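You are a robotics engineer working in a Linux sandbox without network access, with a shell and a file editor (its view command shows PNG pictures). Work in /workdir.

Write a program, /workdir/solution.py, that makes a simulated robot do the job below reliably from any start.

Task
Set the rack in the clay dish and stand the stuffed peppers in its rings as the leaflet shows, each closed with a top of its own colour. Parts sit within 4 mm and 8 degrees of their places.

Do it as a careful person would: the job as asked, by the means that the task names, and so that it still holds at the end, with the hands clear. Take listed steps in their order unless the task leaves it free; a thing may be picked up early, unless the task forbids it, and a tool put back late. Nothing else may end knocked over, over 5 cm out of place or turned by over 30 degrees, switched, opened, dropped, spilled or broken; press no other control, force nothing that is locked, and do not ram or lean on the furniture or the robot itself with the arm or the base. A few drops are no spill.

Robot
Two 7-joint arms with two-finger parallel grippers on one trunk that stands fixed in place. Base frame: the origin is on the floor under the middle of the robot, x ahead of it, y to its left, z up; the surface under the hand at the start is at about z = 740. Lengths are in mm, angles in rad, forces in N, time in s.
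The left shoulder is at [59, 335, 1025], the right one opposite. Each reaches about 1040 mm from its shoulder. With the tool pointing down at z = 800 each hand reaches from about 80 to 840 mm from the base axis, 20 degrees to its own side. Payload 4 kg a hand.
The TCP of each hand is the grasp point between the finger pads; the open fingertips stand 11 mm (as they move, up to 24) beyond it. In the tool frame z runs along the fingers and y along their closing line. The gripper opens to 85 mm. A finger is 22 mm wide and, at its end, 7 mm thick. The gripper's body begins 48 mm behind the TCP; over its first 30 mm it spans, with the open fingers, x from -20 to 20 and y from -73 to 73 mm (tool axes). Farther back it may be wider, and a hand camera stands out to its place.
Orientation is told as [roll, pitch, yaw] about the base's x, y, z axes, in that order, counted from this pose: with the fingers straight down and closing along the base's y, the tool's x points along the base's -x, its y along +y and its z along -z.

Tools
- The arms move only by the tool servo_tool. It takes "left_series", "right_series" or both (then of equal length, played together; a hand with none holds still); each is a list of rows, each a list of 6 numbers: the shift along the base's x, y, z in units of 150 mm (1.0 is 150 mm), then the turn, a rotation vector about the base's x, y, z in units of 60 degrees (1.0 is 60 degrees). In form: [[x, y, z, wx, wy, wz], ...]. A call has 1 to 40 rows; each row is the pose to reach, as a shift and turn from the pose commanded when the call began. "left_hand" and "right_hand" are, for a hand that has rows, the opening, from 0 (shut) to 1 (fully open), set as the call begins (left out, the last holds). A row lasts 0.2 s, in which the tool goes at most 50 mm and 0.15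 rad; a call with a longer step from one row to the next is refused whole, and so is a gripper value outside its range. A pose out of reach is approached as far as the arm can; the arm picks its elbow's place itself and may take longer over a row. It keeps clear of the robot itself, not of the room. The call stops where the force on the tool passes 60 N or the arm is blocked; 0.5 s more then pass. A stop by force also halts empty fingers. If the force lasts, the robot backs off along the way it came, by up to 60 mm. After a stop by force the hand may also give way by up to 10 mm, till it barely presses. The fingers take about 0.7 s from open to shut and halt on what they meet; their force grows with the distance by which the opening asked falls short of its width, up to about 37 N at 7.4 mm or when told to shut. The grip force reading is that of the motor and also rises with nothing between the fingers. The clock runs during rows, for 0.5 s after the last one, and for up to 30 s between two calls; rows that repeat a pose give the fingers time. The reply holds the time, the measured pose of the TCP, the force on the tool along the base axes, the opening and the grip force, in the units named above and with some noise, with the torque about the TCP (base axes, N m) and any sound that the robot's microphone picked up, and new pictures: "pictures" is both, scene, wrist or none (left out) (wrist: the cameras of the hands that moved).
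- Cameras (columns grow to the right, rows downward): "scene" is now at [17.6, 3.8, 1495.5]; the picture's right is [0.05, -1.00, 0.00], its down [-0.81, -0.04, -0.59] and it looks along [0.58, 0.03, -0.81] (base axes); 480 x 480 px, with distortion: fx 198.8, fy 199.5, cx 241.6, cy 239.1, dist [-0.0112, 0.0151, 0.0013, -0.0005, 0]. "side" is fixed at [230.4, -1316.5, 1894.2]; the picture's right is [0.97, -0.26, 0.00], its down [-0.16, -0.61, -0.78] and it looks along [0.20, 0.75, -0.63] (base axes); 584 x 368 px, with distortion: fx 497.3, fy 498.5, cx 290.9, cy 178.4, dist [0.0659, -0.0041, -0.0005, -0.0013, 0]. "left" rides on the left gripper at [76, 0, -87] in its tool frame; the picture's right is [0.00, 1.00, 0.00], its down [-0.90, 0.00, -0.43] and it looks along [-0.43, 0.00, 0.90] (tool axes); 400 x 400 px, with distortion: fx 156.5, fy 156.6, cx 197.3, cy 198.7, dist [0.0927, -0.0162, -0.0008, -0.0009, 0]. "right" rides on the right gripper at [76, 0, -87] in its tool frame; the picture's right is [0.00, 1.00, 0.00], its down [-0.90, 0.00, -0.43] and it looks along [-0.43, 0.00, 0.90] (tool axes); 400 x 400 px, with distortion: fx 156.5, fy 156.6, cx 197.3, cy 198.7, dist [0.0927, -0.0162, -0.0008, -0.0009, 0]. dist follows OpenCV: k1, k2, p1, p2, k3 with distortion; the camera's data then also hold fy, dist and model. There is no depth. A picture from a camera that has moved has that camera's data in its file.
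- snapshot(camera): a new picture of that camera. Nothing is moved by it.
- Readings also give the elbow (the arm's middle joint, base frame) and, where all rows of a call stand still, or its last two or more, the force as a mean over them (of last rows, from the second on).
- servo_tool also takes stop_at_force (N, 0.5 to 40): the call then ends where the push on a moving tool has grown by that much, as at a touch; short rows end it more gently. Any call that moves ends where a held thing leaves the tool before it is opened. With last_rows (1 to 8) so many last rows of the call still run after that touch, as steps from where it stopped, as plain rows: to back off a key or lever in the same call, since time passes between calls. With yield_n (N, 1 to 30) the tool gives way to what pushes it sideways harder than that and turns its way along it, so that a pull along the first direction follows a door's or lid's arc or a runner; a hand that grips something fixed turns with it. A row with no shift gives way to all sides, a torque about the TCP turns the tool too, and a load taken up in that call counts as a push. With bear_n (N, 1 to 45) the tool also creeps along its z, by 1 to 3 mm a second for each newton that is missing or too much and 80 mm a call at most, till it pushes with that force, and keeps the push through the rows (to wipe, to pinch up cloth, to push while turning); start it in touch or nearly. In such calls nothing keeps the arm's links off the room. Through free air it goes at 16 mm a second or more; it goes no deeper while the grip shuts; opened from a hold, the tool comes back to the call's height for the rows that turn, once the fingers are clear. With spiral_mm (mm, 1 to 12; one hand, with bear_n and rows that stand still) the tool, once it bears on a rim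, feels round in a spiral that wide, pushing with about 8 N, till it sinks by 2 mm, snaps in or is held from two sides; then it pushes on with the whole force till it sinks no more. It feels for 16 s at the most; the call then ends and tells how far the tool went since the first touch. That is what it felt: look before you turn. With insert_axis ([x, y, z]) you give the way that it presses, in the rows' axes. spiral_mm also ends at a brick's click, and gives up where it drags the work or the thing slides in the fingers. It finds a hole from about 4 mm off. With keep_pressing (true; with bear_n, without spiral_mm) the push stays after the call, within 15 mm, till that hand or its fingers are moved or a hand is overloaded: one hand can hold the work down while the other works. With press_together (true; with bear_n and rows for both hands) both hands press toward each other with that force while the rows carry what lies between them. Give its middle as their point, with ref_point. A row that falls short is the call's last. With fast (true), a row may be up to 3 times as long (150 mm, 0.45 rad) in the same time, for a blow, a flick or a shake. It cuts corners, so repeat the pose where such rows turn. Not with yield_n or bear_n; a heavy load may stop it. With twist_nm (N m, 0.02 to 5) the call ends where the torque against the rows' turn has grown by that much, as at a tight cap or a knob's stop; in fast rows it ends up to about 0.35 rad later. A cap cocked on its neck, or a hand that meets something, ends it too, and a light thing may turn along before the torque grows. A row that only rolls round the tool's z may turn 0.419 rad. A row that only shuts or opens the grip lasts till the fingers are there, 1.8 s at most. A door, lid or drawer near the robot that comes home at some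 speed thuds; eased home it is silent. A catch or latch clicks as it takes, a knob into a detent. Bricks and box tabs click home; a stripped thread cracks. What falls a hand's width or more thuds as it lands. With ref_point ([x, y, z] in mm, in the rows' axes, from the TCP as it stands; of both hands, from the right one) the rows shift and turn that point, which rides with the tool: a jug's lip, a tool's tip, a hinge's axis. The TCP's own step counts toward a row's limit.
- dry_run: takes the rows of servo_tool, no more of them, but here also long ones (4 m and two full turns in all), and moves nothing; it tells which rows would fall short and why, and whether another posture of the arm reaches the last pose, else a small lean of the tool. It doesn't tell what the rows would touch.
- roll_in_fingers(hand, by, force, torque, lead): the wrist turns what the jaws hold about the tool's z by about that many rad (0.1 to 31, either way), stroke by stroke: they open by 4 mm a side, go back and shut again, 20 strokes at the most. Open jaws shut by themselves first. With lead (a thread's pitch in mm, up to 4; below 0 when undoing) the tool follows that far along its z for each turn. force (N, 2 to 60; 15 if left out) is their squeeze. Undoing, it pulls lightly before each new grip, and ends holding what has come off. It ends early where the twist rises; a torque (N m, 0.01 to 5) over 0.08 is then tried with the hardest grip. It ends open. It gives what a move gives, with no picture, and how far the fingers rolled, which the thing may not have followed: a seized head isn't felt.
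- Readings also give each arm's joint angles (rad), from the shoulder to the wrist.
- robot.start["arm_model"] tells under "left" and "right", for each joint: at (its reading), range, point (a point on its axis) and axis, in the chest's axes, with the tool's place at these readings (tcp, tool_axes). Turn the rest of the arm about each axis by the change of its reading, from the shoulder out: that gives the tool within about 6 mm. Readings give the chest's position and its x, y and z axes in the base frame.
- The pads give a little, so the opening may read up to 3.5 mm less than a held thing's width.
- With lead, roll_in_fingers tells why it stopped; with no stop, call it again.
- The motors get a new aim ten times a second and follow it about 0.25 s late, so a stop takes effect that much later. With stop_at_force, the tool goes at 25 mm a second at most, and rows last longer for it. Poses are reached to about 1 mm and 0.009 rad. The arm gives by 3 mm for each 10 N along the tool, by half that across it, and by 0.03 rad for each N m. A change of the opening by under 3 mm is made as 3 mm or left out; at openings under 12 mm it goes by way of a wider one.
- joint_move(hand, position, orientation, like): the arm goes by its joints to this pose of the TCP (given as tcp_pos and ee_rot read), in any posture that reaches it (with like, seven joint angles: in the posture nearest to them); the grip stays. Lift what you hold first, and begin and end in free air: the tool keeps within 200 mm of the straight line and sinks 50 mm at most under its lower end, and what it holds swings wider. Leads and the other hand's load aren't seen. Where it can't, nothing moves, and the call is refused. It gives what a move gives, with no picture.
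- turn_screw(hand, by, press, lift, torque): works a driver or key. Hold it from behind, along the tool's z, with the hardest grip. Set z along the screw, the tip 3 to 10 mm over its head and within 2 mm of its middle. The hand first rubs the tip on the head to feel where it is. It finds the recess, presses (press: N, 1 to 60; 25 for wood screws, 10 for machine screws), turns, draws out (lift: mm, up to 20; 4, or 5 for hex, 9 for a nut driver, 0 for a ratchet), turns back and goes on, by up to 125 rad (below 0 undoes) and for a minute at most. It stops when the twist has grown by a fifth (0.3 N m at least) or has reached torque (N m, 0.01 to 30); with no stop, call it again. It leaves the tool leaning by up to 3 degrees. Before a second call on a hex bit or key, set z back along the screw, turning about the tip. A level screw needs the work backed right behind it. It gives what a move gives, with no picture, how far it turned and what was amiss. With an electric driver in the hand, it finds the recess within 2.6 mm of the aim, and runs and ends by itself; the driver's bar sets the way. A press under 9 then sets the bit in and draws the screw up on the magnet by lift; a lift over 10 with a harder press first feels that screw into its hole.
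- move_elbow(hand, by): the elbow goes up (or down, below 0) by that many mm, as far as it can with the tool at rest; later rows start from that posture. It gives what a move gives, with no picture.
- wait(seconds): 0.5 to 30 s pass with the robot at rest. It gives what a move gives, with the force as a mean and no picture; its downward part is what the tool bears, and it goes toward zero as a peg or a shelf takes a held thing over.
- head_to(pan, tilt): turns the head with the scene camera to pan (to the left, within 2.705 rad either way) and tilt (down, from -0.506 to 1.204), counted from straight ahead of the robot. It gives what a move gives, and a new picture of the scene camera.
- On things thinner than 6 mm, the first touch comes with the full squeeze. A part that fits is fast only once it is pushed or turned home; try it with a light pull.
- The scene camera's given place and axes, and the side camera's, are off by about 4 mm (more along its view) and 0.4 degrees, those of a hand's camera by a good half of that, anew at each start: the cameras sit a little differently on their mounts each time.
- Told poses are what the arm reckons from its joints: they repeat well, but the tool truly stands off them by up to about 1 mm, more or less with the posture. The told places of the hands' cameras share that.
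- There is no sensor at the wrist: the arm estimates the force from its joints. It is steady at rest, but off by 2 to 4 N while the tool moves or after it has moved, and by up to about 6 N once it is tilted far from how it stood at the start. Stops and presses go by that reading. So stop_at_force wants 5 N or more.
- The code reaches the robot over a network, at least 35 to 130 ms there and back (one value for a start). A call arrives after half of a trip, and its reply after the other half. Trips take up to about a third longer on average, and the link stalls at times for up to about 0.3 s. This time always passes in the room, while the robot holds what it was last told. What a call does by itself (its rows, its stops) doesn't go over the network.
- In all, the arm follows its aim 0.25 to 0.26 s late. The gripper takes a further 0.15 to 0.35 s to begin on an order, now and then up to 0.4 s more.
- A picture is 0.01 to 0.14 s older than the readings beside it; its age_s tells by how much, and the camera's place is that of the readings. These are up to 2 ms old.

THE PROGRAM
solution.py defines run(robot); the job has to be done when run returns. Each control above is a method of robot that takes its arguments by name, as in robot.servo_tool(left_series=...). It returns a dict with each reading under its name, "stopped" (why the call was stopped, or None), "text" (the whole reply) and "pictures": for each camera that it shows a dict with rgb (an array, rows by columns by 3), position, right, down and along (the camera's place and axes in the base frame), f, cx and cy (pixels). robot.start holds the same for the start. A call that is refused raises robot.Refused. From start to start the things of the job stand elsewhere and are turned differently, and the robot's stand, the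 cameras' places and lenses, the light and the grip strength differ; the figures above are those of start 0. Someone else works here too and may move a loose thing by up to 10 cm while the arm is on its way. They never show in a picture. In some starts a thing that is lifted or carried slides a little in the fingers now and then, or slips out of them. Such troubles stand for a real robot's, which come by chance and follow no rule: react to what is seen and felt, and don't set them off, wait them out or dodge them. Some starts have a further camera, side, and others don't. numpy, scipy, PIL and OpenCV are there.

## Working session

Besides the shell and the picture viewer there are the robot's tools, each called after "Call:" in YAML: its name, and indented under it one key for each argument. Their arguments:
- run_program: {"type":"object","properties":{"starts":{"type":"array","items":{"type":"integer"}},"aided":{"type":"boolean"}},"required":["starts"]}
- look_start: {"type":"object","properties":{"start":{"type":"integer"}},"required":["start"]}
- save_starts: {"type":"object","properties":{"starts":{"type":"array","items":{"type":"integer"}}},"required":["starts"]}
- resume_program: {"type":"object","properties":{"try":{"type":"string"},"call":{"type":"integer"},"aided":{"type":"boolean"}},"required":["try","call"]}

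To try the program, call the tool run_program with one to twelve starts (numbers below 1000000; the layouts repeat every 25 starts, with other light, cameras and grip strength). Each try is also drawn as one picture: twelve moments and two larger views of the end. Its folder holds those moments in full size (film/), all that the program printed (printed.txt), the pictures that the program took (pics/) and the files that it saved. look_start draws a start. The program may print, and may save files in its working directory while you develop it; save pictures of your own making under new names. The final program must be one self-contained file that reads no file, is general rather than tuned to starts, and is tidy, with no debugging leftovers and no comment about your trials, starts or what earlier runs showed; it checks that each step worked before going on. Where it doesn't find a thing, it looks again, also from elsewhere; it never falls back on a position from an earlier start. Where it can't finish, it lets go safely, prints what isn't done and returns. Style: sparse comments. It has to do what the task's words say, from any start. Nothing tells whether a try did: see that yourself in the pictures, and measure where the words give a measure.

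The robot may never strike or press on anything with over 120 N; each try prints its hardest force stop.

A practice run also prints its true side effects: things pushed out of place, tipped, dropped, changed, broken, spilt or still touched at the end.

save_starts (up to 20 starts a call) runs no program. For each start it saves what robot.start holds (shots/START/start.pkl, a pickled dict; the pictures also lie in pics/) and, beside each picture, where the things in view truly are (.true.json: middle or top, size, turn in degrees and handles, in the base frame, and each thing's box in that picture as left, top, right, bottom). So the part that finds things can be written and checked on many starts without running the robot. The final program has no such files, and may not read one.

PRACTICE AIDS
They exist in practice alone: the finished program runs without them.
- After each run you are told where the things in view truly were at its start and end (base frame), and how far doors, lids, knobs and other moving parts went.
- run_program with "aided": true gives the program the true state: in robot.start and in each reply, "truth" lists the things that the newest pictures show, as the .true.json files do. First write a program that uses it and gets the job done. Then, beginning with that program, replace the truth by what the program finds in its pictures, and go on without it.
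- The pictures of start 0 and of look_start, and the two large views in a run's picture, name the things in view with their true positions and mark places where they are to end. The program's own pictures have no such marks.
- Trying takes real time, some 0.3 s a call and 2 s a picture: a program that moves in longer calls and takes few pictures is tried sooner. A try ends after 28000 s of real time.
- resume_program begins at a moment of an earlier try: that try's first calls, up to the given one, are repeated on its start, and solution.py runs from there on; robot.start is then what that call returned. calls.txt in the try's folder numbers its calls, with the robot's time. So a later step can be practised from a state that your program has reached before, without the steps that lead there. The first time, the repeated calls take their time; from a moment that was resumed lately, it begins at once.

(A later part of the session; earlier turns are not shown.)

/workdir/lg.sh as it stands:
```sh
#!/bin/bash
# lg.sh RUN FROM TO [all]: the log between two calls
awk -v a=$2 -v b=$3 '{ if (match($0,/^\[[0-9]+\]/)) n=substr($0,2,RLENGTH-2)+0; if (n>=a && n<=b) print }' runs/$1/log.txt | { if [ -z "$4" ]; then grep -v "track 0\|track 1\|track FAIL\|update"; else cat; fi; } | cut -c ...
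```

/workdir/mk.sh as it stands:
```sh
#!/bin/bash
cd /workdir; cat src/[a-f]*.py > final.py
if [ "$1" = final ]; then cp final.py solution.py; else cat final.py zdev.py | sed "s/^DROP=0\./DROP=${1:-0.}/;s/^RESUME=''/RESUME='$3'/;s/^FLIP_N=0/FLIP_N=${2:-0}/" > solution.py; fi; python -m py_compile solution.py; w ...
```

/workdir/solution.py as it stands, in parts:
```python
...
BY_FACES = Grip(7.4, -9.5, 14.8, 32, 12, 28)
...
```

Call:
run_program:
  starts: [232,234]
  aided: true

```text
start 232: the program ran to its end; ended at 903 s after 581 calls; force stops 0; side effects: none; picture: runs/035_start232/film.png
truly, at the start (base frame, mm): clay dish middle [650.0, 75.0, 772.0], turned -90.0 degrees; pepper rack middle [782.0, 409.0, 784.0], turned -179.0 degrees; stuffed yellow pepper middle [643.0, -210.0, 782.0], turned -90.0 degrees; yellow pepper top middle [535.0, 333.0, 769.0], turned -54.0 degrees; stuffed red pepper middle [643.0, -125.0, 782.0], turned -53.0 degrees; red pepper top middle [532.0, -354.0, 763.0], turned 168.0 degrees; stuffed red pepper middle [719.0, -326.0, 782.0], turned -89.0 degrees; red pepper top middle [469.0, 245.0, 757.0], turned 15.0 degrees; stuffed green pepper middle [821.0, -326.0, 782.0], turned 5.0 degrees; green pepper top middle [481.0, -60.0, 757.0], turned -63.0 degrees; stuffed green pepper middle [643.0, -295.0, 782.0], turned 58.0 degrees; green pepper top middle [488.0, -249.0, 757.0], turned 37.0 degrees; stuffed green pepper middle [725.0, -210.0, 782.0], turned 95.0 degrees; green pepper top middle [491.0, 447.0, 757.0], turned -161.0 degrees; stuffed green pepper middle [839.0, -253.0, 782.0], turned -123.0 degrees; green pepper top middle [813.0, -153.0, 769.0], turned -31.0 degrees
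truly, at the end (base frame, mm): clay dish middle [650.0, 75.0, 772.0], turned -90.0 degrees; pepper rack middle [651.0, 75.0, 797.0], turned 90.0 degrees; stuffed yellow pepper middle [649.0, 75.0, 789.0], turned -120.0 degrees; yellow pepper top middle [648.0, 77.0, 830.0], turned -30.0 degrees; stuffed red pepper middle [650.0, 6.0, 789.0], turned -77.0 degrees; red pepper top middle [650.0, 5.0, 830.0], turned 130.0 degrees; stuffed red pepper middle [650.0, 143.0, 789.0], turned 42.0 degrees; red pepper top middle [649.0, 142.0, 830.0], turned -75.0 degrees; stuffed green pepper middle [592.0, 42.0, 789.0], turned 32.0 degrees; green pepper top middle [708.0, 109.0, 830.0], turned -147.0 degrees; stuffed green pepper middle [593.0, 109.0, 789.0], turned 73.0 degrees; green pepper top middle [591.0, 42.0, 830.0], turned -31.0 degrees; stuffed green pepper middle [710.0, 40.0, 789.0], turned 92.0 degrees; green pepper top middle [593.0, 108.0, 830.0], turned 159.0 degrees; stuffed green pepper middle [708.0, 109.0, 789.0], turned -123.0 degrees; green pepper top middle [709.0, 41.0, 830.0], turned 24.0 degrees

start 234: the program ran to its end; ended at 957 s after 597 calls; force stops 0; side effects: none; picture: runs/035_start234/film.png
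truly, at the start (base frame, mm): clay dish middle [650.0, 175.0, 772.0], turned -90.0 degrees; pepper rack middle [733.0, 463.0, 790.0], turned -90.0 degrees; stuffed yellow pepper middle [817.0, -208.0, 782.0], turned -69.0 degrees; yellow pepper top middle [491.0, 327.0, 757.0], turned 71.0 degrees; stuffed red pepper middle [648.0, -98.0, 782.0], turned 174.0 degrees; red pepper top middle [499.0, -194.0, 760.0], turned -152.0 degrees; stuffed red pepper middle [734.0, -211.0, 782.0], turned -147.0 degrees; red pepper top middle [598.0, 448.0, 769.0], turned -14.0 degrees; stuffed green pepper middle [716.0, -42.0, 782.0], turned -94.0 degrees; green pepper top middle [477.0, 47.0, 757.0], turned 126.0 degrees; stuffed green pepper middle [643.0, -195.0, 782.0], turned 58.0 degrees; green pepper top middle [476.0, -83.0, 757.0], turned 121.0 degrees; stuffed green pepper middle [725.0, -110.0, 782.0], turned 95.0 degrees; green pepper top middle [525.0, 550.0, 769.0], turned 145.0 degrees; stuffed green pepper middle [807.0, -110.0, 782.0], turned 132.0 degrees; green pepper top middle [807.0, -25.0, 769.0], turned -132.0 degrees
truly, at the end (base frame, mm): clay dish middle [650.0, 175.0, 772.0], turned -90.0 degrees; pepper rack middle [650.0, 175.0, 797.0], turned -90.0 degrees; stuffed yellow pepper middle [649.0, 175.0, 789.0], turned -45.0 degrees; yellow pepper top middle [647.0, 177.0, 830.0], turned 6.0 degrees; stuffed red pepper middle [650.0, 243.0, 789.0], turned -66.0 degrees; red pepper top middle [649.0, 107.0, 830.0], turned -135.0 degrees; stuffed red pepper middle [649.0, 107.0, 789.0], turned -82.0 degrees; red pepper top middle [649.0, 244.0, 830.0], turned -14.0 degrees; stuffed green pepper middle [590.0, 209.0, 789.0], turned -141.0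 degrees; green pepper top middle [590.0, 209.0, 830.0], turned 78.0 degrees; stuffed green pepper middle [709.0, 208.0, 789.0], turned 137.0 degrees; green pepper top middle [591.0, 141.0, 830.0], turned 155.0 degrees; stuffed green pepper middle [592.0, 141.0, 789.0], turned 109.0 degrees; green pepper top middle [707.0, 210.0, 830.0], turned 32.0 degrees; stuffed green pepper middle [709.0, 141.0, 789.0], turned 114.0 degrees; green pepper top middle [709.0, 141.0, 830.0], turned -162.0 degrees
```

```bash
cd /workdir; python ev.py 035; for r in 232 234; do grep -A9 "plan [-0-9.]* \(left\|right\) 7.40" runs/035_start$r/log.txt | grep "plan\|measure\|SETBACK\|feel_to" | cut -c1-130; done
```

```text
035_start232 rack [1.  0.  6.5] max p-dish 2.2 p-rack 2.2 t-p 2.2 t-dish 2.8 tilt 0.0 z 830.0-830.0 end real 818.00 ['26', '386']
035_start234 rack [0.  0.  6.5] max p-dish 1.3 p-rack 1.3 t-p 2.8 t-dish 3.6 tilt 0.0 z 830.0-830.0 end real 866.99 []
mean [-0.   -0.14 -0.5  -0.14 -0.71  0.36 -0.71  0.21] sd [1.   0.55 0.98 0.55 0.7  1.04 1.23 1.07]
[310] plan 2.71 left 7.40 1.57 False
[316] feel_to [-0.8  0.5 -0.6] None [-1.0, -1.6, -0.6] 31.50 0.10
[323] feel_to [-0.8  0.5 -0.2] None [0.9, -1.0, -3.3] 14.80 10.40
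[324] feel_to [-0.3 -0.1  0.3] None [-0.5, 0.0, -2.2] 14.80 10.30
```

```bash
cd /workdir && for r in 232 234; do echo $r; grep "^flip\|SETBACK\|tilt 1[0-9][0-9] err.*true tilt 1[0-9][0-9]" runs/035_start$r/log.txt | grep -v track | cut -c1-140; done; W=140 ./lg.sh 035_start234 300 345; W=140 ./lg.sh 035_start232 300 420 | grep -v signs
```

```text
232
flip red top 2.41 [462.1 274.3 845.3]
[26] !!! SETBACK the red top has moved
flip yellow top 3.88 [535.4 304.7 845.3]
flip red top 2.03 [ 539.3 -379.1  829.4]
[386] !!! SETBACK the left arm did not get there
234
flip yellow top 3.54 [460.9 299.2 845.3]
flip red top 1004.16 [601.7 459.  845.3]
flip red top 2.62 [ 478.  -222.8  806.5]
[302] === yellow top goal t 536.00
[310] measure True yellow top at [518. 382. 757.] tilt 100 err [ 0.2 -0.5 -2. ] true tilt 98
[310] plan inf None None None True
[310] plan 2.71 left 7.40 1.57 False
[316] feel_to [-0.8  0.5 -0.6] None [-1.0, -1.6, -0.6] 31.50 0.10
[323] feel_to [-0.8  0.5 -0.2] None [0.9, -1.0, -3.3] 14.80 10.40
[324] feel_to [-0.3 -0.1  0.3] None [-0.5, 0.0, -2.2] 14.80 10.30
[333] measure True yellow top at [709. 441. 769.] tilt 0 err [-0.9  0.1  0.5] true tilt 0
[333] === yellow top goal t 584.80
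[341] measure True yellow top at [709. 440. 769.] tilt 0 err [-1.  -0.6  0.5] true tilt 0
[341] plan 0.38 left 28 0.32 True
[300] feel_to [-0.9  0.1 -1. ] None [-2.0, 0.0, -0.9] 46.80 10.20
[301] feel_to [-0.9  0.1  3.9] touch [-1.5, -0.2, 0.6] 46.80 10.10
[304] === yellow top goal t 495.70
[313] measure True yellow top at [565. 362. 769.] tilt 0 err [-0.5 -0.2  0.5] true tilt 0
[313] plan 0.76 left 28 0.32 True
[318] feel_to [-0.5  0.5  0. ] None [1.7, 3.3, 1.1] 35.90 0.10
[329] feel_to [-1.1  1.2 -0.6] None [0.1, 2.0, -1.0] 9.40 13.20
[330] feel_to [-0.9  1.2  1.9] touch [0.4, 2.6, 1.3] 9.40 13.20
[340] measure True yellow top at [648.  75. 831.] tilt 3 err [ 0.4 -1.8  0.9] true tilt 0
[340] === red top goal t 551.20
[350] measure True red top at [ 557. -312.  769.] tilt 0 err [ 0.  -0.2  0.5] true tilt 0
[350] plan 0.79 right 28 0.32 True
[355] feel_to [-0.1 -1.2  0. ] None [1.2, 0.2, -0.7] 35.90 0.00
[366] feel_to [ 0.3 -0.8  0.3] None [-0.8, 1.6, 0.0] 9.40 12.90
[367] feel_to [ 0.3 -1.1  5. ] touch [-1.3, 0.8, -0.2] 9.40 12.70
[378] measure True red top at [651.   5. 833.] tilt 0 err [0.7 0.5 2.9] true tilt 0
[378] === red top goal t 611.50
[386] go NOT THERE [374.3 216.5 834.8] [365.8 183.9 834.6] .0, -308.8, 1421.0]|chest position: [0.1, -0.0, 1024.9]|chest axes: [[1.0, 0.0, 0
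[386] !!! SETBACK the left arm did not get there
[389] go NOT THERE [374.4 216.6 837.9] [374.3 216.5 990. ] .0, -308.8, 1421.0]|chest position: [0.1, -0.0, 1024.9]|chest axes: [[1.0, 0.0, 0
[390] measure True red top at [435. 302. 757.] tilt 0 err [-0.4 -0.3  0.5] true tilt 0
[390] plan 1.44 left 28 0.32 True
[393] feel_to [ 0.7 -1.1  0.2] None [0.8, 2.7, 1.5] 36.30 0.00
[404] feel_to [ 0.1 -0.8  0.3] None [0.4, 1.3, 0.8] 9.40 12.50
[405] feel_to [ 0.5 -1.2  1.7] None [1.2, 1.7, 4.1] 9.40 12.70
[416] measure True red top at [649. 141. 830.] tilt 3 err [-0.3 -0.7  0.3] true tilt 0
[416] === green top goal t 672.20
```

```bash
cd /workdir; ./mk.sh 0.22; grep -c "(12, BY_FACES" solution.py
```

```text
1729 solution.py
1
```

Call:
run_program:
  starts: [235,236,250,251,252,253,254,255]
  aided: true

```text
start 235: the program ran to its end; ended at 1491 s after 889 calls; force stops 0; side effects: none; picture: runs/036_start235/film.png
truly, at the start (base frame, mm): clay dish middle [673.0, -32.0, 772.0], turned -8.0 degrees; pepper rack middle [747.0, 284.0, 790.0], turned 89.0 degrees; stuffed yellow pepper middle [643.0, -310.0, 782.0], turned -90.0 degrees; yellow pepper top middle [558.0, 266.0, 769.0], turned 37.0 degrees; stuffed red pepper middle [643.0, -225.0, 782.0], turned -53.0 degrees; red pepper top middle [500.0, -420.0, 760.0], turned 15.0 degrees; stuffed red pepper middle [771.0, -401.0, 782.0], turned 44.0 degrees; red pepper top middle [496.0, 189.0, 757.0], turned 63.0 degrees; stuffed green pepper middle [725.0, -225.0, 782.0], turned 21.0 degrees; green pepper top middle [483.0, -196.0, 757.0], turned -104.0 degrees; stuffed green pepper middle [643.0, -395.0, 782.0], turned 58.0 degrees; green pepper top middle [612.0, -478.0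, 757.0], turned -152.0 degrees; stuffed green pepper middle [725.0, -310.0, 782.0], turned 95.0 degrees; green pepper top middle [503.0, 349.0, 762.0], turned -115.0 degrees; stuffed green pepper middle [807.0, -310.0, 782.0], turned 132.0 degrees; green pepper top middle [801.0, -195.0, 769.0], turned -180.0 degrees
truly, at the end (base frame, mm): clay dish middle [673.0, -32.0, 772.0], turned -8.0 degrees; pepper rack middle [672.0, -31.0, 797.0], turned -8.0 degrees; stuffed yellow pepper middle [672.0, -31.0, 789.0], turned -141.0 degrees; yellow pepper top middle [673.0, -31.0, 830.0], turned 85.0 degrees; stuffed red pepper middle [740.0, -40.0, 789.0], turned -3.0 degrees; red pepper top middle [605.0, -20.0, 830.0], turned -154.0 degrees; stuffed red pepper middle [605.0, -20.0, 789.0], turned 57.0 degrees; red pepper top middle [741.0, -40.0, 830.0], turned 7.0 degrees; stuffed green pepper middle [714.0, 22.0, 789.0], turned -66.0 degrees; green pepper top middle [647.0, 31.0, 830.0], turned 0.0 degrees; stuffed green pepper middle [698.0, -94.0, 789.0], turned 167.0 degrees; green pepper top middle [631.0, -85.0, 830.0], turned -95.0 degrees; stuffed green pepper middle [647.0, 33.0, 789.0], turned -166.0 degrees; green pepper top middle [697.0, -93.0, 830.0], turned -20.0 degrees; stuffed green pepper middle [630.0, -85.0, 789.0], turned -160.0 degrees; green pepper top middle [714.0, 22.0, 830.0], turned -53.0 degrees
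Looking again: the yellow pepper has moved.
Looking again: the red pepper is not in the fingers.
Looking again: the red top is not in the fingers.
Looking again: the green pepper is not in the fingers.
Looking again: the green top is not in the fingers.
Looking again: the green top is not in the fingers.

start 236: the program ran to its end; ended at 1366 s after 863 calls; force stops 0; side effects: none; picture: runs/036_start236/film.png
truly, at the start (base frame, mm): clay dish middle [650.0, 175.0, 772.0], turned -90.0 degrees; pepper rack middle [733.0, 463.0, 790.0], turned -90.0 degrees; stuffed yellow pepper middle [643.0, -110.0, 782.0], turned -90.0 degrees; yellow pepper top middle [526.0, 351.0, 769.0], turned -96.0 degrees; stuffed red pepper middle [649.0, 1.0, 782.0], turned 172.0 degrees; red pepper top middle [502.0, -182.0, 760.0], turned -23.0 degrees; stuffed red pepper middle [725.0, -195.0, 782.0], turned -16.0 degrees; red pepper top middle [502.0, 505.0, 762.0], turned -114.0 degrees; stuffed green pepper middle [725.0, -25.0, 782.0], turned 21.0 degrees; green pepper top middle [475.0, 183.0, 757.0], turned 157.0 degrees; stuffed green pepper middle [638.0, -218.0, 782.0], turned -113.0 degrees; green pepper top middle [482.0, -6.0, 757.0], turned -168.0 degrees; stuffed green pepper middle [725.0, -110.0, 782.0], turned 95.0 degrees; green pepper top middle [585.0, 577.0, 769.0], turned 161.0 degrees; stuffed green pepper middle [844.0, -206.0, 782.0], turned -102.0 degrees; green pepper top middle [816.0, -44.0, 769.0], turned -54.0 degrees
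truly, at the end (base frame, mm): clay dish middle [650.0, 175.0, 772.0], turned -90.0 degrees; pepper rack middle [650.0, 176.0, 797.0], turned -90.0 degrees; stuffed yellow pepper middle [651.0, 175.0, 789.0], turned -36.0 degrees; yellow pepper top middle [649.0, 175.0, 830.0], turned -112.0 degrees; stuffed red pepper middle [651.0, 244.0, 789.0], turned -47.0 degrees; red pepper top middle [648.0, 107.0, 830.0], turned -12.0 degrees; stuffed red pepper middle [650.0, 107.0, 789.0], turned -36.0 degrees; red pepper top middle [650.0, 243.0, 830.0], turned 138.0 degrees; stuffed green pepper middle [591.0, 210.0, 789.0], turned -4.0 degrees; green pepper top middle [591.0, 209.0, 830.0], turned 173.0 degrees; stuffed green pepper middle [590.0, 142.0, 789.0], turned -49.0 degrees; green pepper top middle [590.0, 141.0, 830.0], turned 178.0 degrees; stuffed green pepper middle [709.0, 209.0, 789.0], turned 128.0 degrees; green pepper top middle [708.0, 211.0, 830.0], turned 121.0 degrees; stuffed green pepper middle [709.0, 141.0, 789.0], turned -78.0 degrees; green pepper top middle [708.0, 141.0, 830.0], turned 47.0 degrees
Looking again: the yellow pepper is not in the fingers.
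Looking again: the yellow pepper is not where it was.
Looking again: the green pepper is not where it was.
Looking again: the green pepper is not in the fingers.
Looking again: the green pepper is not in the fingers.
Looking again: the green pepper is not in the fingers.
Looking again: the green top is not in the fingers.
Looking again: the green top is not in the fingers.

start 250: the program ran to its end; ended at 1658 s after 976 calls; force stops 0; side effects: none; picture: runs/036_start250/film.png
truly, at the start (base frame, mm): clay dish middle [650.0, 75.0, 772.0], turned -90.0 degrees; pepper rack middle [733.0, 363.0, 790.0], turned -90.0 degrees; stuffed yellow pepper middle [643.0, -210.0, 782.0], turned -90.0 degrees; yellow pepper top middle [487.0, 380.0, 757.0], turned 39.0 degrees; stuffed red pepper middle [643.0, -125.0, 782.0], turned -53.0 degrees; red pepper top middle [556.0, -391.0, 757.0], turned -173.0 degrees; stuffed red pepper middle [809.0, -326.0, 782.0], turned -112.0 degrees; red pepper top middle [475.0, 190.0, 757.0], turned 27.0 degrees; stuffed green pepper middle [725.0, -125.0, 782.0], turned 21.0 degrees; green pepper top middle [486.0, 106.0, 757.0], turned 126.0 degrees; stuffed green pepper middle [643.0, -295.0, 782.0], turned 58.0 degrees; green pepper top middle [521.0, -223.0, 769.0], turned -163.0 degrees; stuffed green pepper middle [725.0, -210.0, 782.0], turned 95.0 degrees; green pepper top middle [571.0, 284.0, 769.0], turned -55.0 degrees; stuffed green pepper middle [727.0, -315.0, 782.0], turned -114.0 degrees; green pepper top middle [805.0, -101.0, 769.0], turned 118.0 degrees
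truly, at the end (base frame, mm): clay dish middle [650.0, 75.0, 772.0], turned -90.0 degrees; pepper rack middle [651.0, 78.0, 801.0], turned -91.0 degrees; stuffed yellow pepper middle [651.0, 79.0, 789.0], turned -15.0 degrees; yellow pepper top middle [651.0, 80.0, 830.0], turned 93.0 degrees; stuffed red pepper middle [652.0, 147.0, 789.0], turned -98.0 degrees; red pepper top middle [651.0, 8.0, 830.0], turned 152.0 degrees; stuffed red pepper middle [650.0, 10.0, 789.0], turned -27.0 degrees; red pepper top middle [651.0, 146.0, 830.0], turned -49.0 degrees; stuffed green pepper middle [592.0, 114.0, 789.0], turned 30.0 degrees; green pepper top middle [592.0, 114.0, 830.0], turned 120.0 degrees; stuffed green pepper middle [710.0, 112.0, 789.0], turned -34.0 degrees; green pepper top middle [709.0, 111.0, 830.0], turned -129.0 degrees; stuffed green pepper middle [591.0, 46.0, 789.0], turned 115.0 degrees; green pepper top middle [591.0, 46.0, 830.0], turned -127.0 degrees; stuffed green pepper middle [709.0, 43.0, 789.0], turned -124.0 degrees; green pepper top middle [710.0, 44.0, 830.0], turned 51.0 degrees
Looking again: the wire rack is not in the fingers.
Looking again: the wire rack is not in the fingers.
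Looking again: the yellow pepper is not in the fingers.
Looking again: the green pepper is not in the fingers.
Looking again: the green pepper does not go down into its place.
Looking again: the red top is not in the fingers.
Looking again: the place for the red top is not as it was.
Looking again: the place for the red top is not as it was.
Looking again: the place for the red top is not as it was.
Looking again: the place for the red top is not as it was.
Looking again: the red top is not held as it should be.

start 251: the program ran to its end; ended at 1438 s after 820 calls; force stops 0; side effects: none; picture: runs/036_start251/film.png
truly, at the start (base frame, mm): clay dish middle [650.0, 125.0, 772.0], turned -90.0 degrees; pepper rack middle [733.0, 413.0, 790.0], turned -90.0 degrees; stuffed yellow pepper middle [643.0, -160.0, 782.0], turned -90.0 degrees; yellow pepper top middle [497.0, 425.0, 757.0], turned -2.0 degrees; stuffed red pepper middle [643.0, -75.0, 782.0], turned -53.0 degrees; red pepper top middle [479.0, -216.0, 757.0], turned 120.0 degrees; stuffed red pepper middle [743.0, -242.0, 782.0], turned -117.0 degrees; red pepper top middle [577.0, 371.0, 769.0], turned 153.0 degrees; stuffed green pepper middle [725.0, -75.0, 782.0], turned 21.0 degrees; green pepper top middle [468.0, -132.0, 757.0], turned 59.0 degrees; stuffed green pepper middle [643.0, -245.0, 782.0], turned 58.0 degrees; green pepper top middle [537.0, -141.0, 769.0], turned -105.0 degrees; stuffed green pepper middle [746.0, -155.0, 782.0], turned -122.0 degrees; green pepper top middle [505.0, 513.0, 763.0], turned -26.0 degrees; stuffed green pepper middle [835.0, -191.0, 782.0], turned 124.0 degrees; green pepper top middle [807.0, -75.0, 769.0], turned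 -132.0 degrees
truly, at the end (base frame, mm): clay dish middle [650.0, 125.0, 772.0], turned -90.0 degrees; pepper rack middle [650.0, 126.0, 797.0], turned -89.0 degrees; stuffed yellow pepper middle [651.0, 126.0, 789.0], turned -117.0 degrees; yellow pepper top middle [650.0, 127.0, 830.0], turned -24.0 degrees; stuffed red pepper middle [648.0, 194.0, 789.0], turned -67.0 degrees; red pepper top middle [649.0, 194.0, 830.0], turned -120.0 degrees; stuffed red pepper middle [651.0, 57.0, 789.0], turned -42.0 degrees; red pepper top middle [586.0, 196.0, 772.0], turned -38.0 degrees; stuffed green pepper middle [590.0, 159.0, 789.0], turned 18.0 degrees; green pepper top middle [589.0, 91.0, 830.0], turned -26.0 degrees; stuffed green pepper middle [707.0, 161.0, 789.0], turned 22.0 degrees; green pepper top middle [589.0, 160.0, 830.0], turned -6.0 degrees; stuffed green pepper middle [591.0, 92.0, 789.0], turned -103.0 degrees; green pepper top middle [708.0, 162.0, 830.0], turned 113.0 degrees; stuffed green pepper middle [709.0, 94.0, 789.0], turned 136.0 degrees; green pepper top middle [707.0, 93.0, 830.0], turned -140.0 degrees
Looking again: the wire rack is not in the fingers.
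Looking again: the red top is not in the fingers.
Looking again: the red top could not be gripped where it lay.
Looking again: the red top could not be gripped where it lay.
Looking again: the red top could not be gripped where it lay.
Looking again: the green top is not in the fingers.
Looking again: the green top is not in the fingers.
Looking again: the green top is not in the fingers.
Looking again: the red top could not be gripped where it lay.
Looking again: the red top could not be gripped where it lay.
Looking again: the red top could not be gripped where it lay.
Not done: close the red pepper in ring 3.

start 252: the program ran to its end; ended at 903 s after 583 calls; force stops 0; side effects: none; picture: runs/036_start252/film.png
truly, at the start (base frame, mm): clay dish middle [650.0, 75.0, 772.0], turned -90.0 degrees; pepper rack middle [733.0, 363.0, 790.0], turned -90.0 degrees; stuffed yellow pepper middle [643.0, -210.0, 782.0], turned -90.0 degrees; yellow pepper top middle [557.0, 266.0, 769.0], turned 81.0 degrees; stuffed red pepper middle [654.0, -96.0, 782.0], turned -94.0 degrees; red pepper top middle [597.0, -380.0, 757.0], turned 96.0 degrees; stuffed red pepper middle [769.0, -332.0, 782.0], turned -1.0 degrees; red pepper top middle [502.0, 348.0, 762.0], turned 68.0 degrees; stuffed green pepper middle [725.0, -125.0, 782.0], turned 21.0 degrees; green pepper top middle [502.0, -278.0, 760.0], turned -46.0 degrees; stuffed green pepper middle [685.0, -329.0, 782.0], turned -170.0 degrees; green pepper top middle [475.0, -188.0, 757.0], turned -21.0 degrees; stuffed green pepper middle [705.0, -239.0, 782.0], turned 1.0 degrees; green pepper top middle [505.0, 471.0, 763.0], turned 87.0 degrees; stuffed green pepper middle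 [831.0, -217.0, 782.0], turned -16.0 degrees; green pepper top middle [792.0, -80.0, 769.0], turned -7.0 degrees
truly, at the end (base frame, mm): clay dish middle [650.0, 75.0, 772.0], turned -90.0 degrees; pepper rack middle [650.0, 76.0, 797.0], turned -90.0 degrees; stuffed yellow pepper middle [650.0, 74.0, 789.0], turned -103.0 degrees; yellow pepper top middle [650.0, 75.0, 830.0], turned 148.0 degrees; stuffed red pepper middle [650.0, 143.0, 789.0], turned 55.0 degrees; red pepper top middle [651.0, 8.0, 830.0], turned 90.0 degrees; stuffed red pepper middle [650.0, 7.0, 789.0], turned 83.0 degrees; red pepper top middle [650.0, 143.0, 830.0], turned -35.0 degrees; stuffed green pepper middle [591.0, 109.0, 789.0], turned 26.0 degrees; green pepper top middle [711.0, 40.0, 830.0], turned -107.0 degrees; stuffed green pepper middle [709.0, 40.0, 789.0], turned -112.0 degrees; green pepper top middle [593.0, 42.0, 830.0], turned -94.0 degrees; stuffed green pepper middle [709.0, 110.0, 789.0], turned -76.0 degrees; green pepper top middle [709.0, 111.0, 830.0], turned 160.0 degrees; stuffed green pepper middle [592.0, 42.0, 789.0], turned 4.0 degrees; green pepper top middle [592.0, 109.0, 830.0], turned 69.0 degrees
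Looking again: the green pepper is not in the fingers.
Looking again: the green pepper is not in the fingers.

start 253: the program ran to its end; ended at 856 s after 562 calls; force stops 0; side effects: none; picture: runs/036_start253/film.png
truly, at the start (base frame, mm): clay dish middle [650.0, 75.0, 772.0], turned -90.0 degrees; pepper rack middle [733.0, 363.0, 790.0], turned -90.0 degrees; stuffed yellow pepper middle [645.0, -109.0, 782.0], turned 75.0 degrees; yellow pepper top middle [506.0, 452.0, 763.0], turned -26.0 degrees; stuffed red pepper middle [838.0, -305.0, 782.0], turned -97.0 degrees; red pepper top middle [539.0, -311.0, 769.0], turned 169.0 degrees; stuffed red pepper middle [725.0, -295.0, 782.0], turned -16.0 degrees; red pepper top middle [487.0, 257.0, 757.0], turned -33.0 degrees; stuffed green pepper middle [725.0, -125.0, 782.0], turned 21.0 degrees; green pepper top middle [630.0, -390.0, 757.0], turned 12.0 degrees; stuffed green pepper middle [643.0, -295.0, 782.0], turned 58.0 degrees; green pepper top middle [475.0, 56.0, 757.0], turned 90.0 degrees; stuffed green pepper middle [725.0, -210.0, 782.0], turned 95.0 degrees; green pepper top middle [535.0, 356.0, 769.0], turned 142.0 degrees; stuffed green pepper middle [809.0, -168.0, 782.0], turned -144.0 degrees; green pepper top middle [816.0, -93.0, 769.0], turned 107.0 degrees
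truly, at the end (base frame, mm): clay dish middle [650.0, 75.0, 772.0], turned -90.0 degrees; pepper rack middle [650.0, 76.0, 797.0], turned -90.0 degrees; stuffed yellow pepper middle [649.0, 75.0, 789.0], turned 136.0 degrees; yellow pepper top middle [650.0, 75.0, 830.0], turned -163.0 degrees; stuffed red pepper middle [649.0, 7.0, 789.0], turned -10.0 degrees; red pepper top middle [649.0, 7.0, 830.0], turned -86.0 degrees; stuffed red pepper middle [650.0, 145.0, 789.0], turned 103.0 degrees; red pepper top middle [650.0, 144.0, 830.0], turned -33.0 degrees; stuffed green pepper middle [592.0, 110.0, 789.0], turned 36.0 degrees; green pepper top middle [711.0, 110.0, 830.0], turned -25.0 degrees; stuffed green pepper middle [709.0, 111.0, 789.0], turned 34.0 degrees; green pepper top middle [592.0, 110.0, 830.0], turned 118.0 degrees; stuffed green pepper middle [591.0, 43.0, 789.0], turned 112.0 degrees; green pepper top middle [708.0, 42.0, 830.0], turned -128.0 degrees; stuffed green pepper middle [710.0, 42.0, 789.0], turned -134.0 degrees; green pepper top middle [591.0, 42.0, 830.0], turned 143.0 degrees
Looking again: the green top is not in the fingers.

start 254: the program ran to its end; ended at 942 s after 579 calls; force stops 0; side effects: none; picture: runs/036_start254/film.png
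truly, at the start (base frame, mm): clay dish middle [651.0, 60.0, 772.0], turned -174.0 degrees; pepper rack middle [733.0, 313.0, 790.0], turned -90.0 degrees; stuffed yellow pepper middle [643.0, -260.0, 782.0], turned -90.0 degrees; yellow pepper top middle [471.0, 164.0, 757.0], turned 2.0 degrees; stuffed red pepper middle [643.0, -175.0, 782.0], turned -53.0 degrees; red pepper top middle [498.0, -392.0, 760.0], turned 69.0 degrees; stuffed red pepper middle [685.0, -358.0, 782.0], turned -143.0 degrees; red pepper top middle [553.0, 366.0, 769.0], turned -27.0 degrees; stuffed green pepper middle [725.0, -175.0, 782.0], turned 21.0 degrees; green pepper top middle [531.0, -182.0, 769.0], turned 96.0 degrees; stuffed green pepper middle [807.0, -381.0, 782.0], turned -126.0 degrees; green pepper top middle [468.0, -311.0, 757.0], turned -147.0 degrees; stuffed green pepper middle [725.0, -260.0, 782.0], turned 95.0 degrees; green pepper top middle [475.0, 261.0, 757.0], turned -51.0 degrees; stuffed green pepper middle [827.0, -291.0, 782.0], turned 168.0 degrees; green pepper top middle [807.0, -175.0, 769.0], turned -132.0 degrees
truly, at the end (base frame, mm): clay dish middle [651.0, 60.0, 772.0], turned -174.0 degrees; pepper rack middle [650.0, 60.0, 797.0], turned -175.0 degrees; stuffed yellow pepper middle [650.0, 59.0, 789.0], turned -9.0 degrees; yellow pepper top middle [650.0, 60.0, 830.0], turned -73.0 degrees; stuffed red pepper middle [718.0, 66.0, 789.0], turned 3.0 degrees; red pepper top middle [582.0, 55.0, 830.0], turned -149.0 degrees; stuffed red pepper middle [580.0, 55.0, 789.0], turned -109.0 degrees; red pepper top middle [718.0, 67.0, 830.0], turned -126.0 degrees; stuffed green pepper middle [678.0, 122.0, 789.0], turned -5.0 degrees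; green pepper top middle [610.0, 117.0, 830.0], turned 97.0 degrees; stuffed green pepper middle [688.0, 4.0, 789.0], turned -59.0 degrees; green pepper top middle [690.0, 4.0, 830.0], turned 154.0 degrees; stuffed green pepper middle [612.0, 116.0, 789.0], turned 149.0 degrees; green pepper top middle [678.0, 123.0, 830.0], turned 29.0 degrees; stuffed green pepper middle [621.0, -2.0, 789.0], turned -88.0 degrees; green pepper top middle [622.0, -3.0, 830.0], turned -112.0 degrees
Looking again: the wire rack is not in the fingers.
Looking again: the yellow pepper is not in the fingers.
Looking again: the red pepper is not in the fingers.
Looking again: the red pepper is not in the fingers.
Looking again: the green top is not in the fingers.

start 255: the program ran to its end; ended at 1030 s after 646 calls; force stops 0; side effects: none; picture: runs/036_start255/film.png
truly, at the start (base frame, mm): clay dish middle [705.0, 60.0, 772.0], turned -177.0 degrees; pepper rack middle [783.0, 313.0, 790.0], turned -90.0 degrees; stuffed yellow pepper middle [693.0, -260.0, 782.0], turned -90.0 degrees; yellow pepper top middle [611.0, 401.0, 769.0], turned 111.0 degrees; stuffed red pepper middle [691.0, -157.0, 782.0], turned 36.0 degrees; red pepper top middle [537.0, -195.0, 757.0], turned -135.0 degrees; stuffed red pepper middle [775.0, -345.0, 782.0], turned -16.0 degrees; red pepper top middle [539.0, 408.0, 757.0], turned -23.0 degrees; stuffed green pepper middle [775.0, -259.0, 782.0], turned 125.0 degrees; green pepper top middle [573.0, -299.0, 769.0], turned -80.0 degrees; stuffed green pepper middle [855.0, -373.0, 782.0], turned -12.0 degrees; green pepper top middle [552.0, -401.0, 757.0], turned 8.0 degrees; stuffed green pepper middle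 [699.0, -431.0, 762.0], turned -166.0 degrees; green pepper top middle [551.0, 268.0, 762.0], turned 7.0 degrees; stuffed green pepper middle [857.0, -260.0, 782.0], turned 132.0 degrees; green pepper top middle [849.0, -189.0, 769.0], turned -3.0 degrees
truly, at the end (base frame, mm): clay dish middle [705.0, 60.0, 772.0], turned -177.0 degrees; pepper rack middle [707.0, 62.0, 797.0], turned -177.0 degrees; stuffed yellow pepper middle [706.0, 62.0, 789.0], turned -32.0 degrees; yellow pepper top middle [706.0, 60.0, 830.0], turned 17.0 degrees; stuffed red pepper middle [775.0, 64.0, 789.0], turned -23.0 degrees; red pepper top middle [774.0, 63.0, 830.0], turned -52.0 degrees; stuffed red pepper middle [640.0, 58.0, 789.0], turned -6.0 degrees; red pepper top middle [639.0, 57.0, 830.0], turned 0.0 degrees; stuffed green pepper middle [738.0, 122.0, 789.0], turned 142.0 degrees; green pepper top middle [675.0, 2.0, 830.0], turned -128.0 degrees; stuffed green pepper middle [676.0, 3.0, 789.0], turned 59.0 degrees; green pepper top middle [743.0, 4.0, 830.0], turned -22.0 degrees; stuffed green pepper middle [744.0, 4.0, 789.0], turned -116.0 degrees; green pepper top middle [737.0, 121.0, 830.0], turned -116.0 degrees; stuffed green pepper middle [670.0, 120.0, 789.0], turned -170.0 degrees; green pepper top middle [669.0, 119.0, 830.0], turned 46.0 degrees
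Looking again: the wire rack has moved.
Looking again: the red pepper is not in the fingers.
Looking again: the green pepper is not in the fingers.
Looking again: the red top is not in the fingers.
Looking again: the green top is not in the fingers.
```

```bash
cd /workdir && ls && wc -l src/*.py && ls -d runs/* tries/* 2>/dev/null | tail -20
```

```text
__pycache__
acc.pkl
acc.py
acc2.pkl
acc2.py
acc3.py
base.py
calib.pkl
calib_fit.py
cocked.py
crops.py
data.py
dev.py
dishdata.py
dishrel.py
ed.py
ev.py
final.py
flips.pkl
flips.py
geo.py
hist.py
leaf.py
lg.sh
mk.sh
mont.py
p1_old.py
pics
rl.py
rl2.py
rl3.py
runs
shots
slips.py
solution.py
sq.py
src
src_bak1
src_bak2
src_bak3
src_bak4
start0
swings.py
t_flip.py
t_indish.py
t_lying.py
t_survey.py
t_why.py
tl.py
unused.py
zdev.py
  104 src/a_head.py
   98 src/b_shapes.py
  136 src/c1_view.py
  274 src/c2_round.py
   64 src/c3_big.py
  220 src/c4_scene.py
  119 src/d_arm.py
  194 src/e_plan.py
  383 src/f_job.py
 1592 total
runs/031_start211
runs/032_start225
runs/032_start226
runs/033_start227
runs/033_start228
runs/033_start229
runs/033_start230
runs/033_start231
runs/033_start233
runs/034_start226
runs/035_start232
runs/035_start234
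runs/036_start235
runs/036_start236
runs/036_start250
runs/036_start251
runs/036_start252
runs/036_start253
runs/036_start254
runs/036_start255
```

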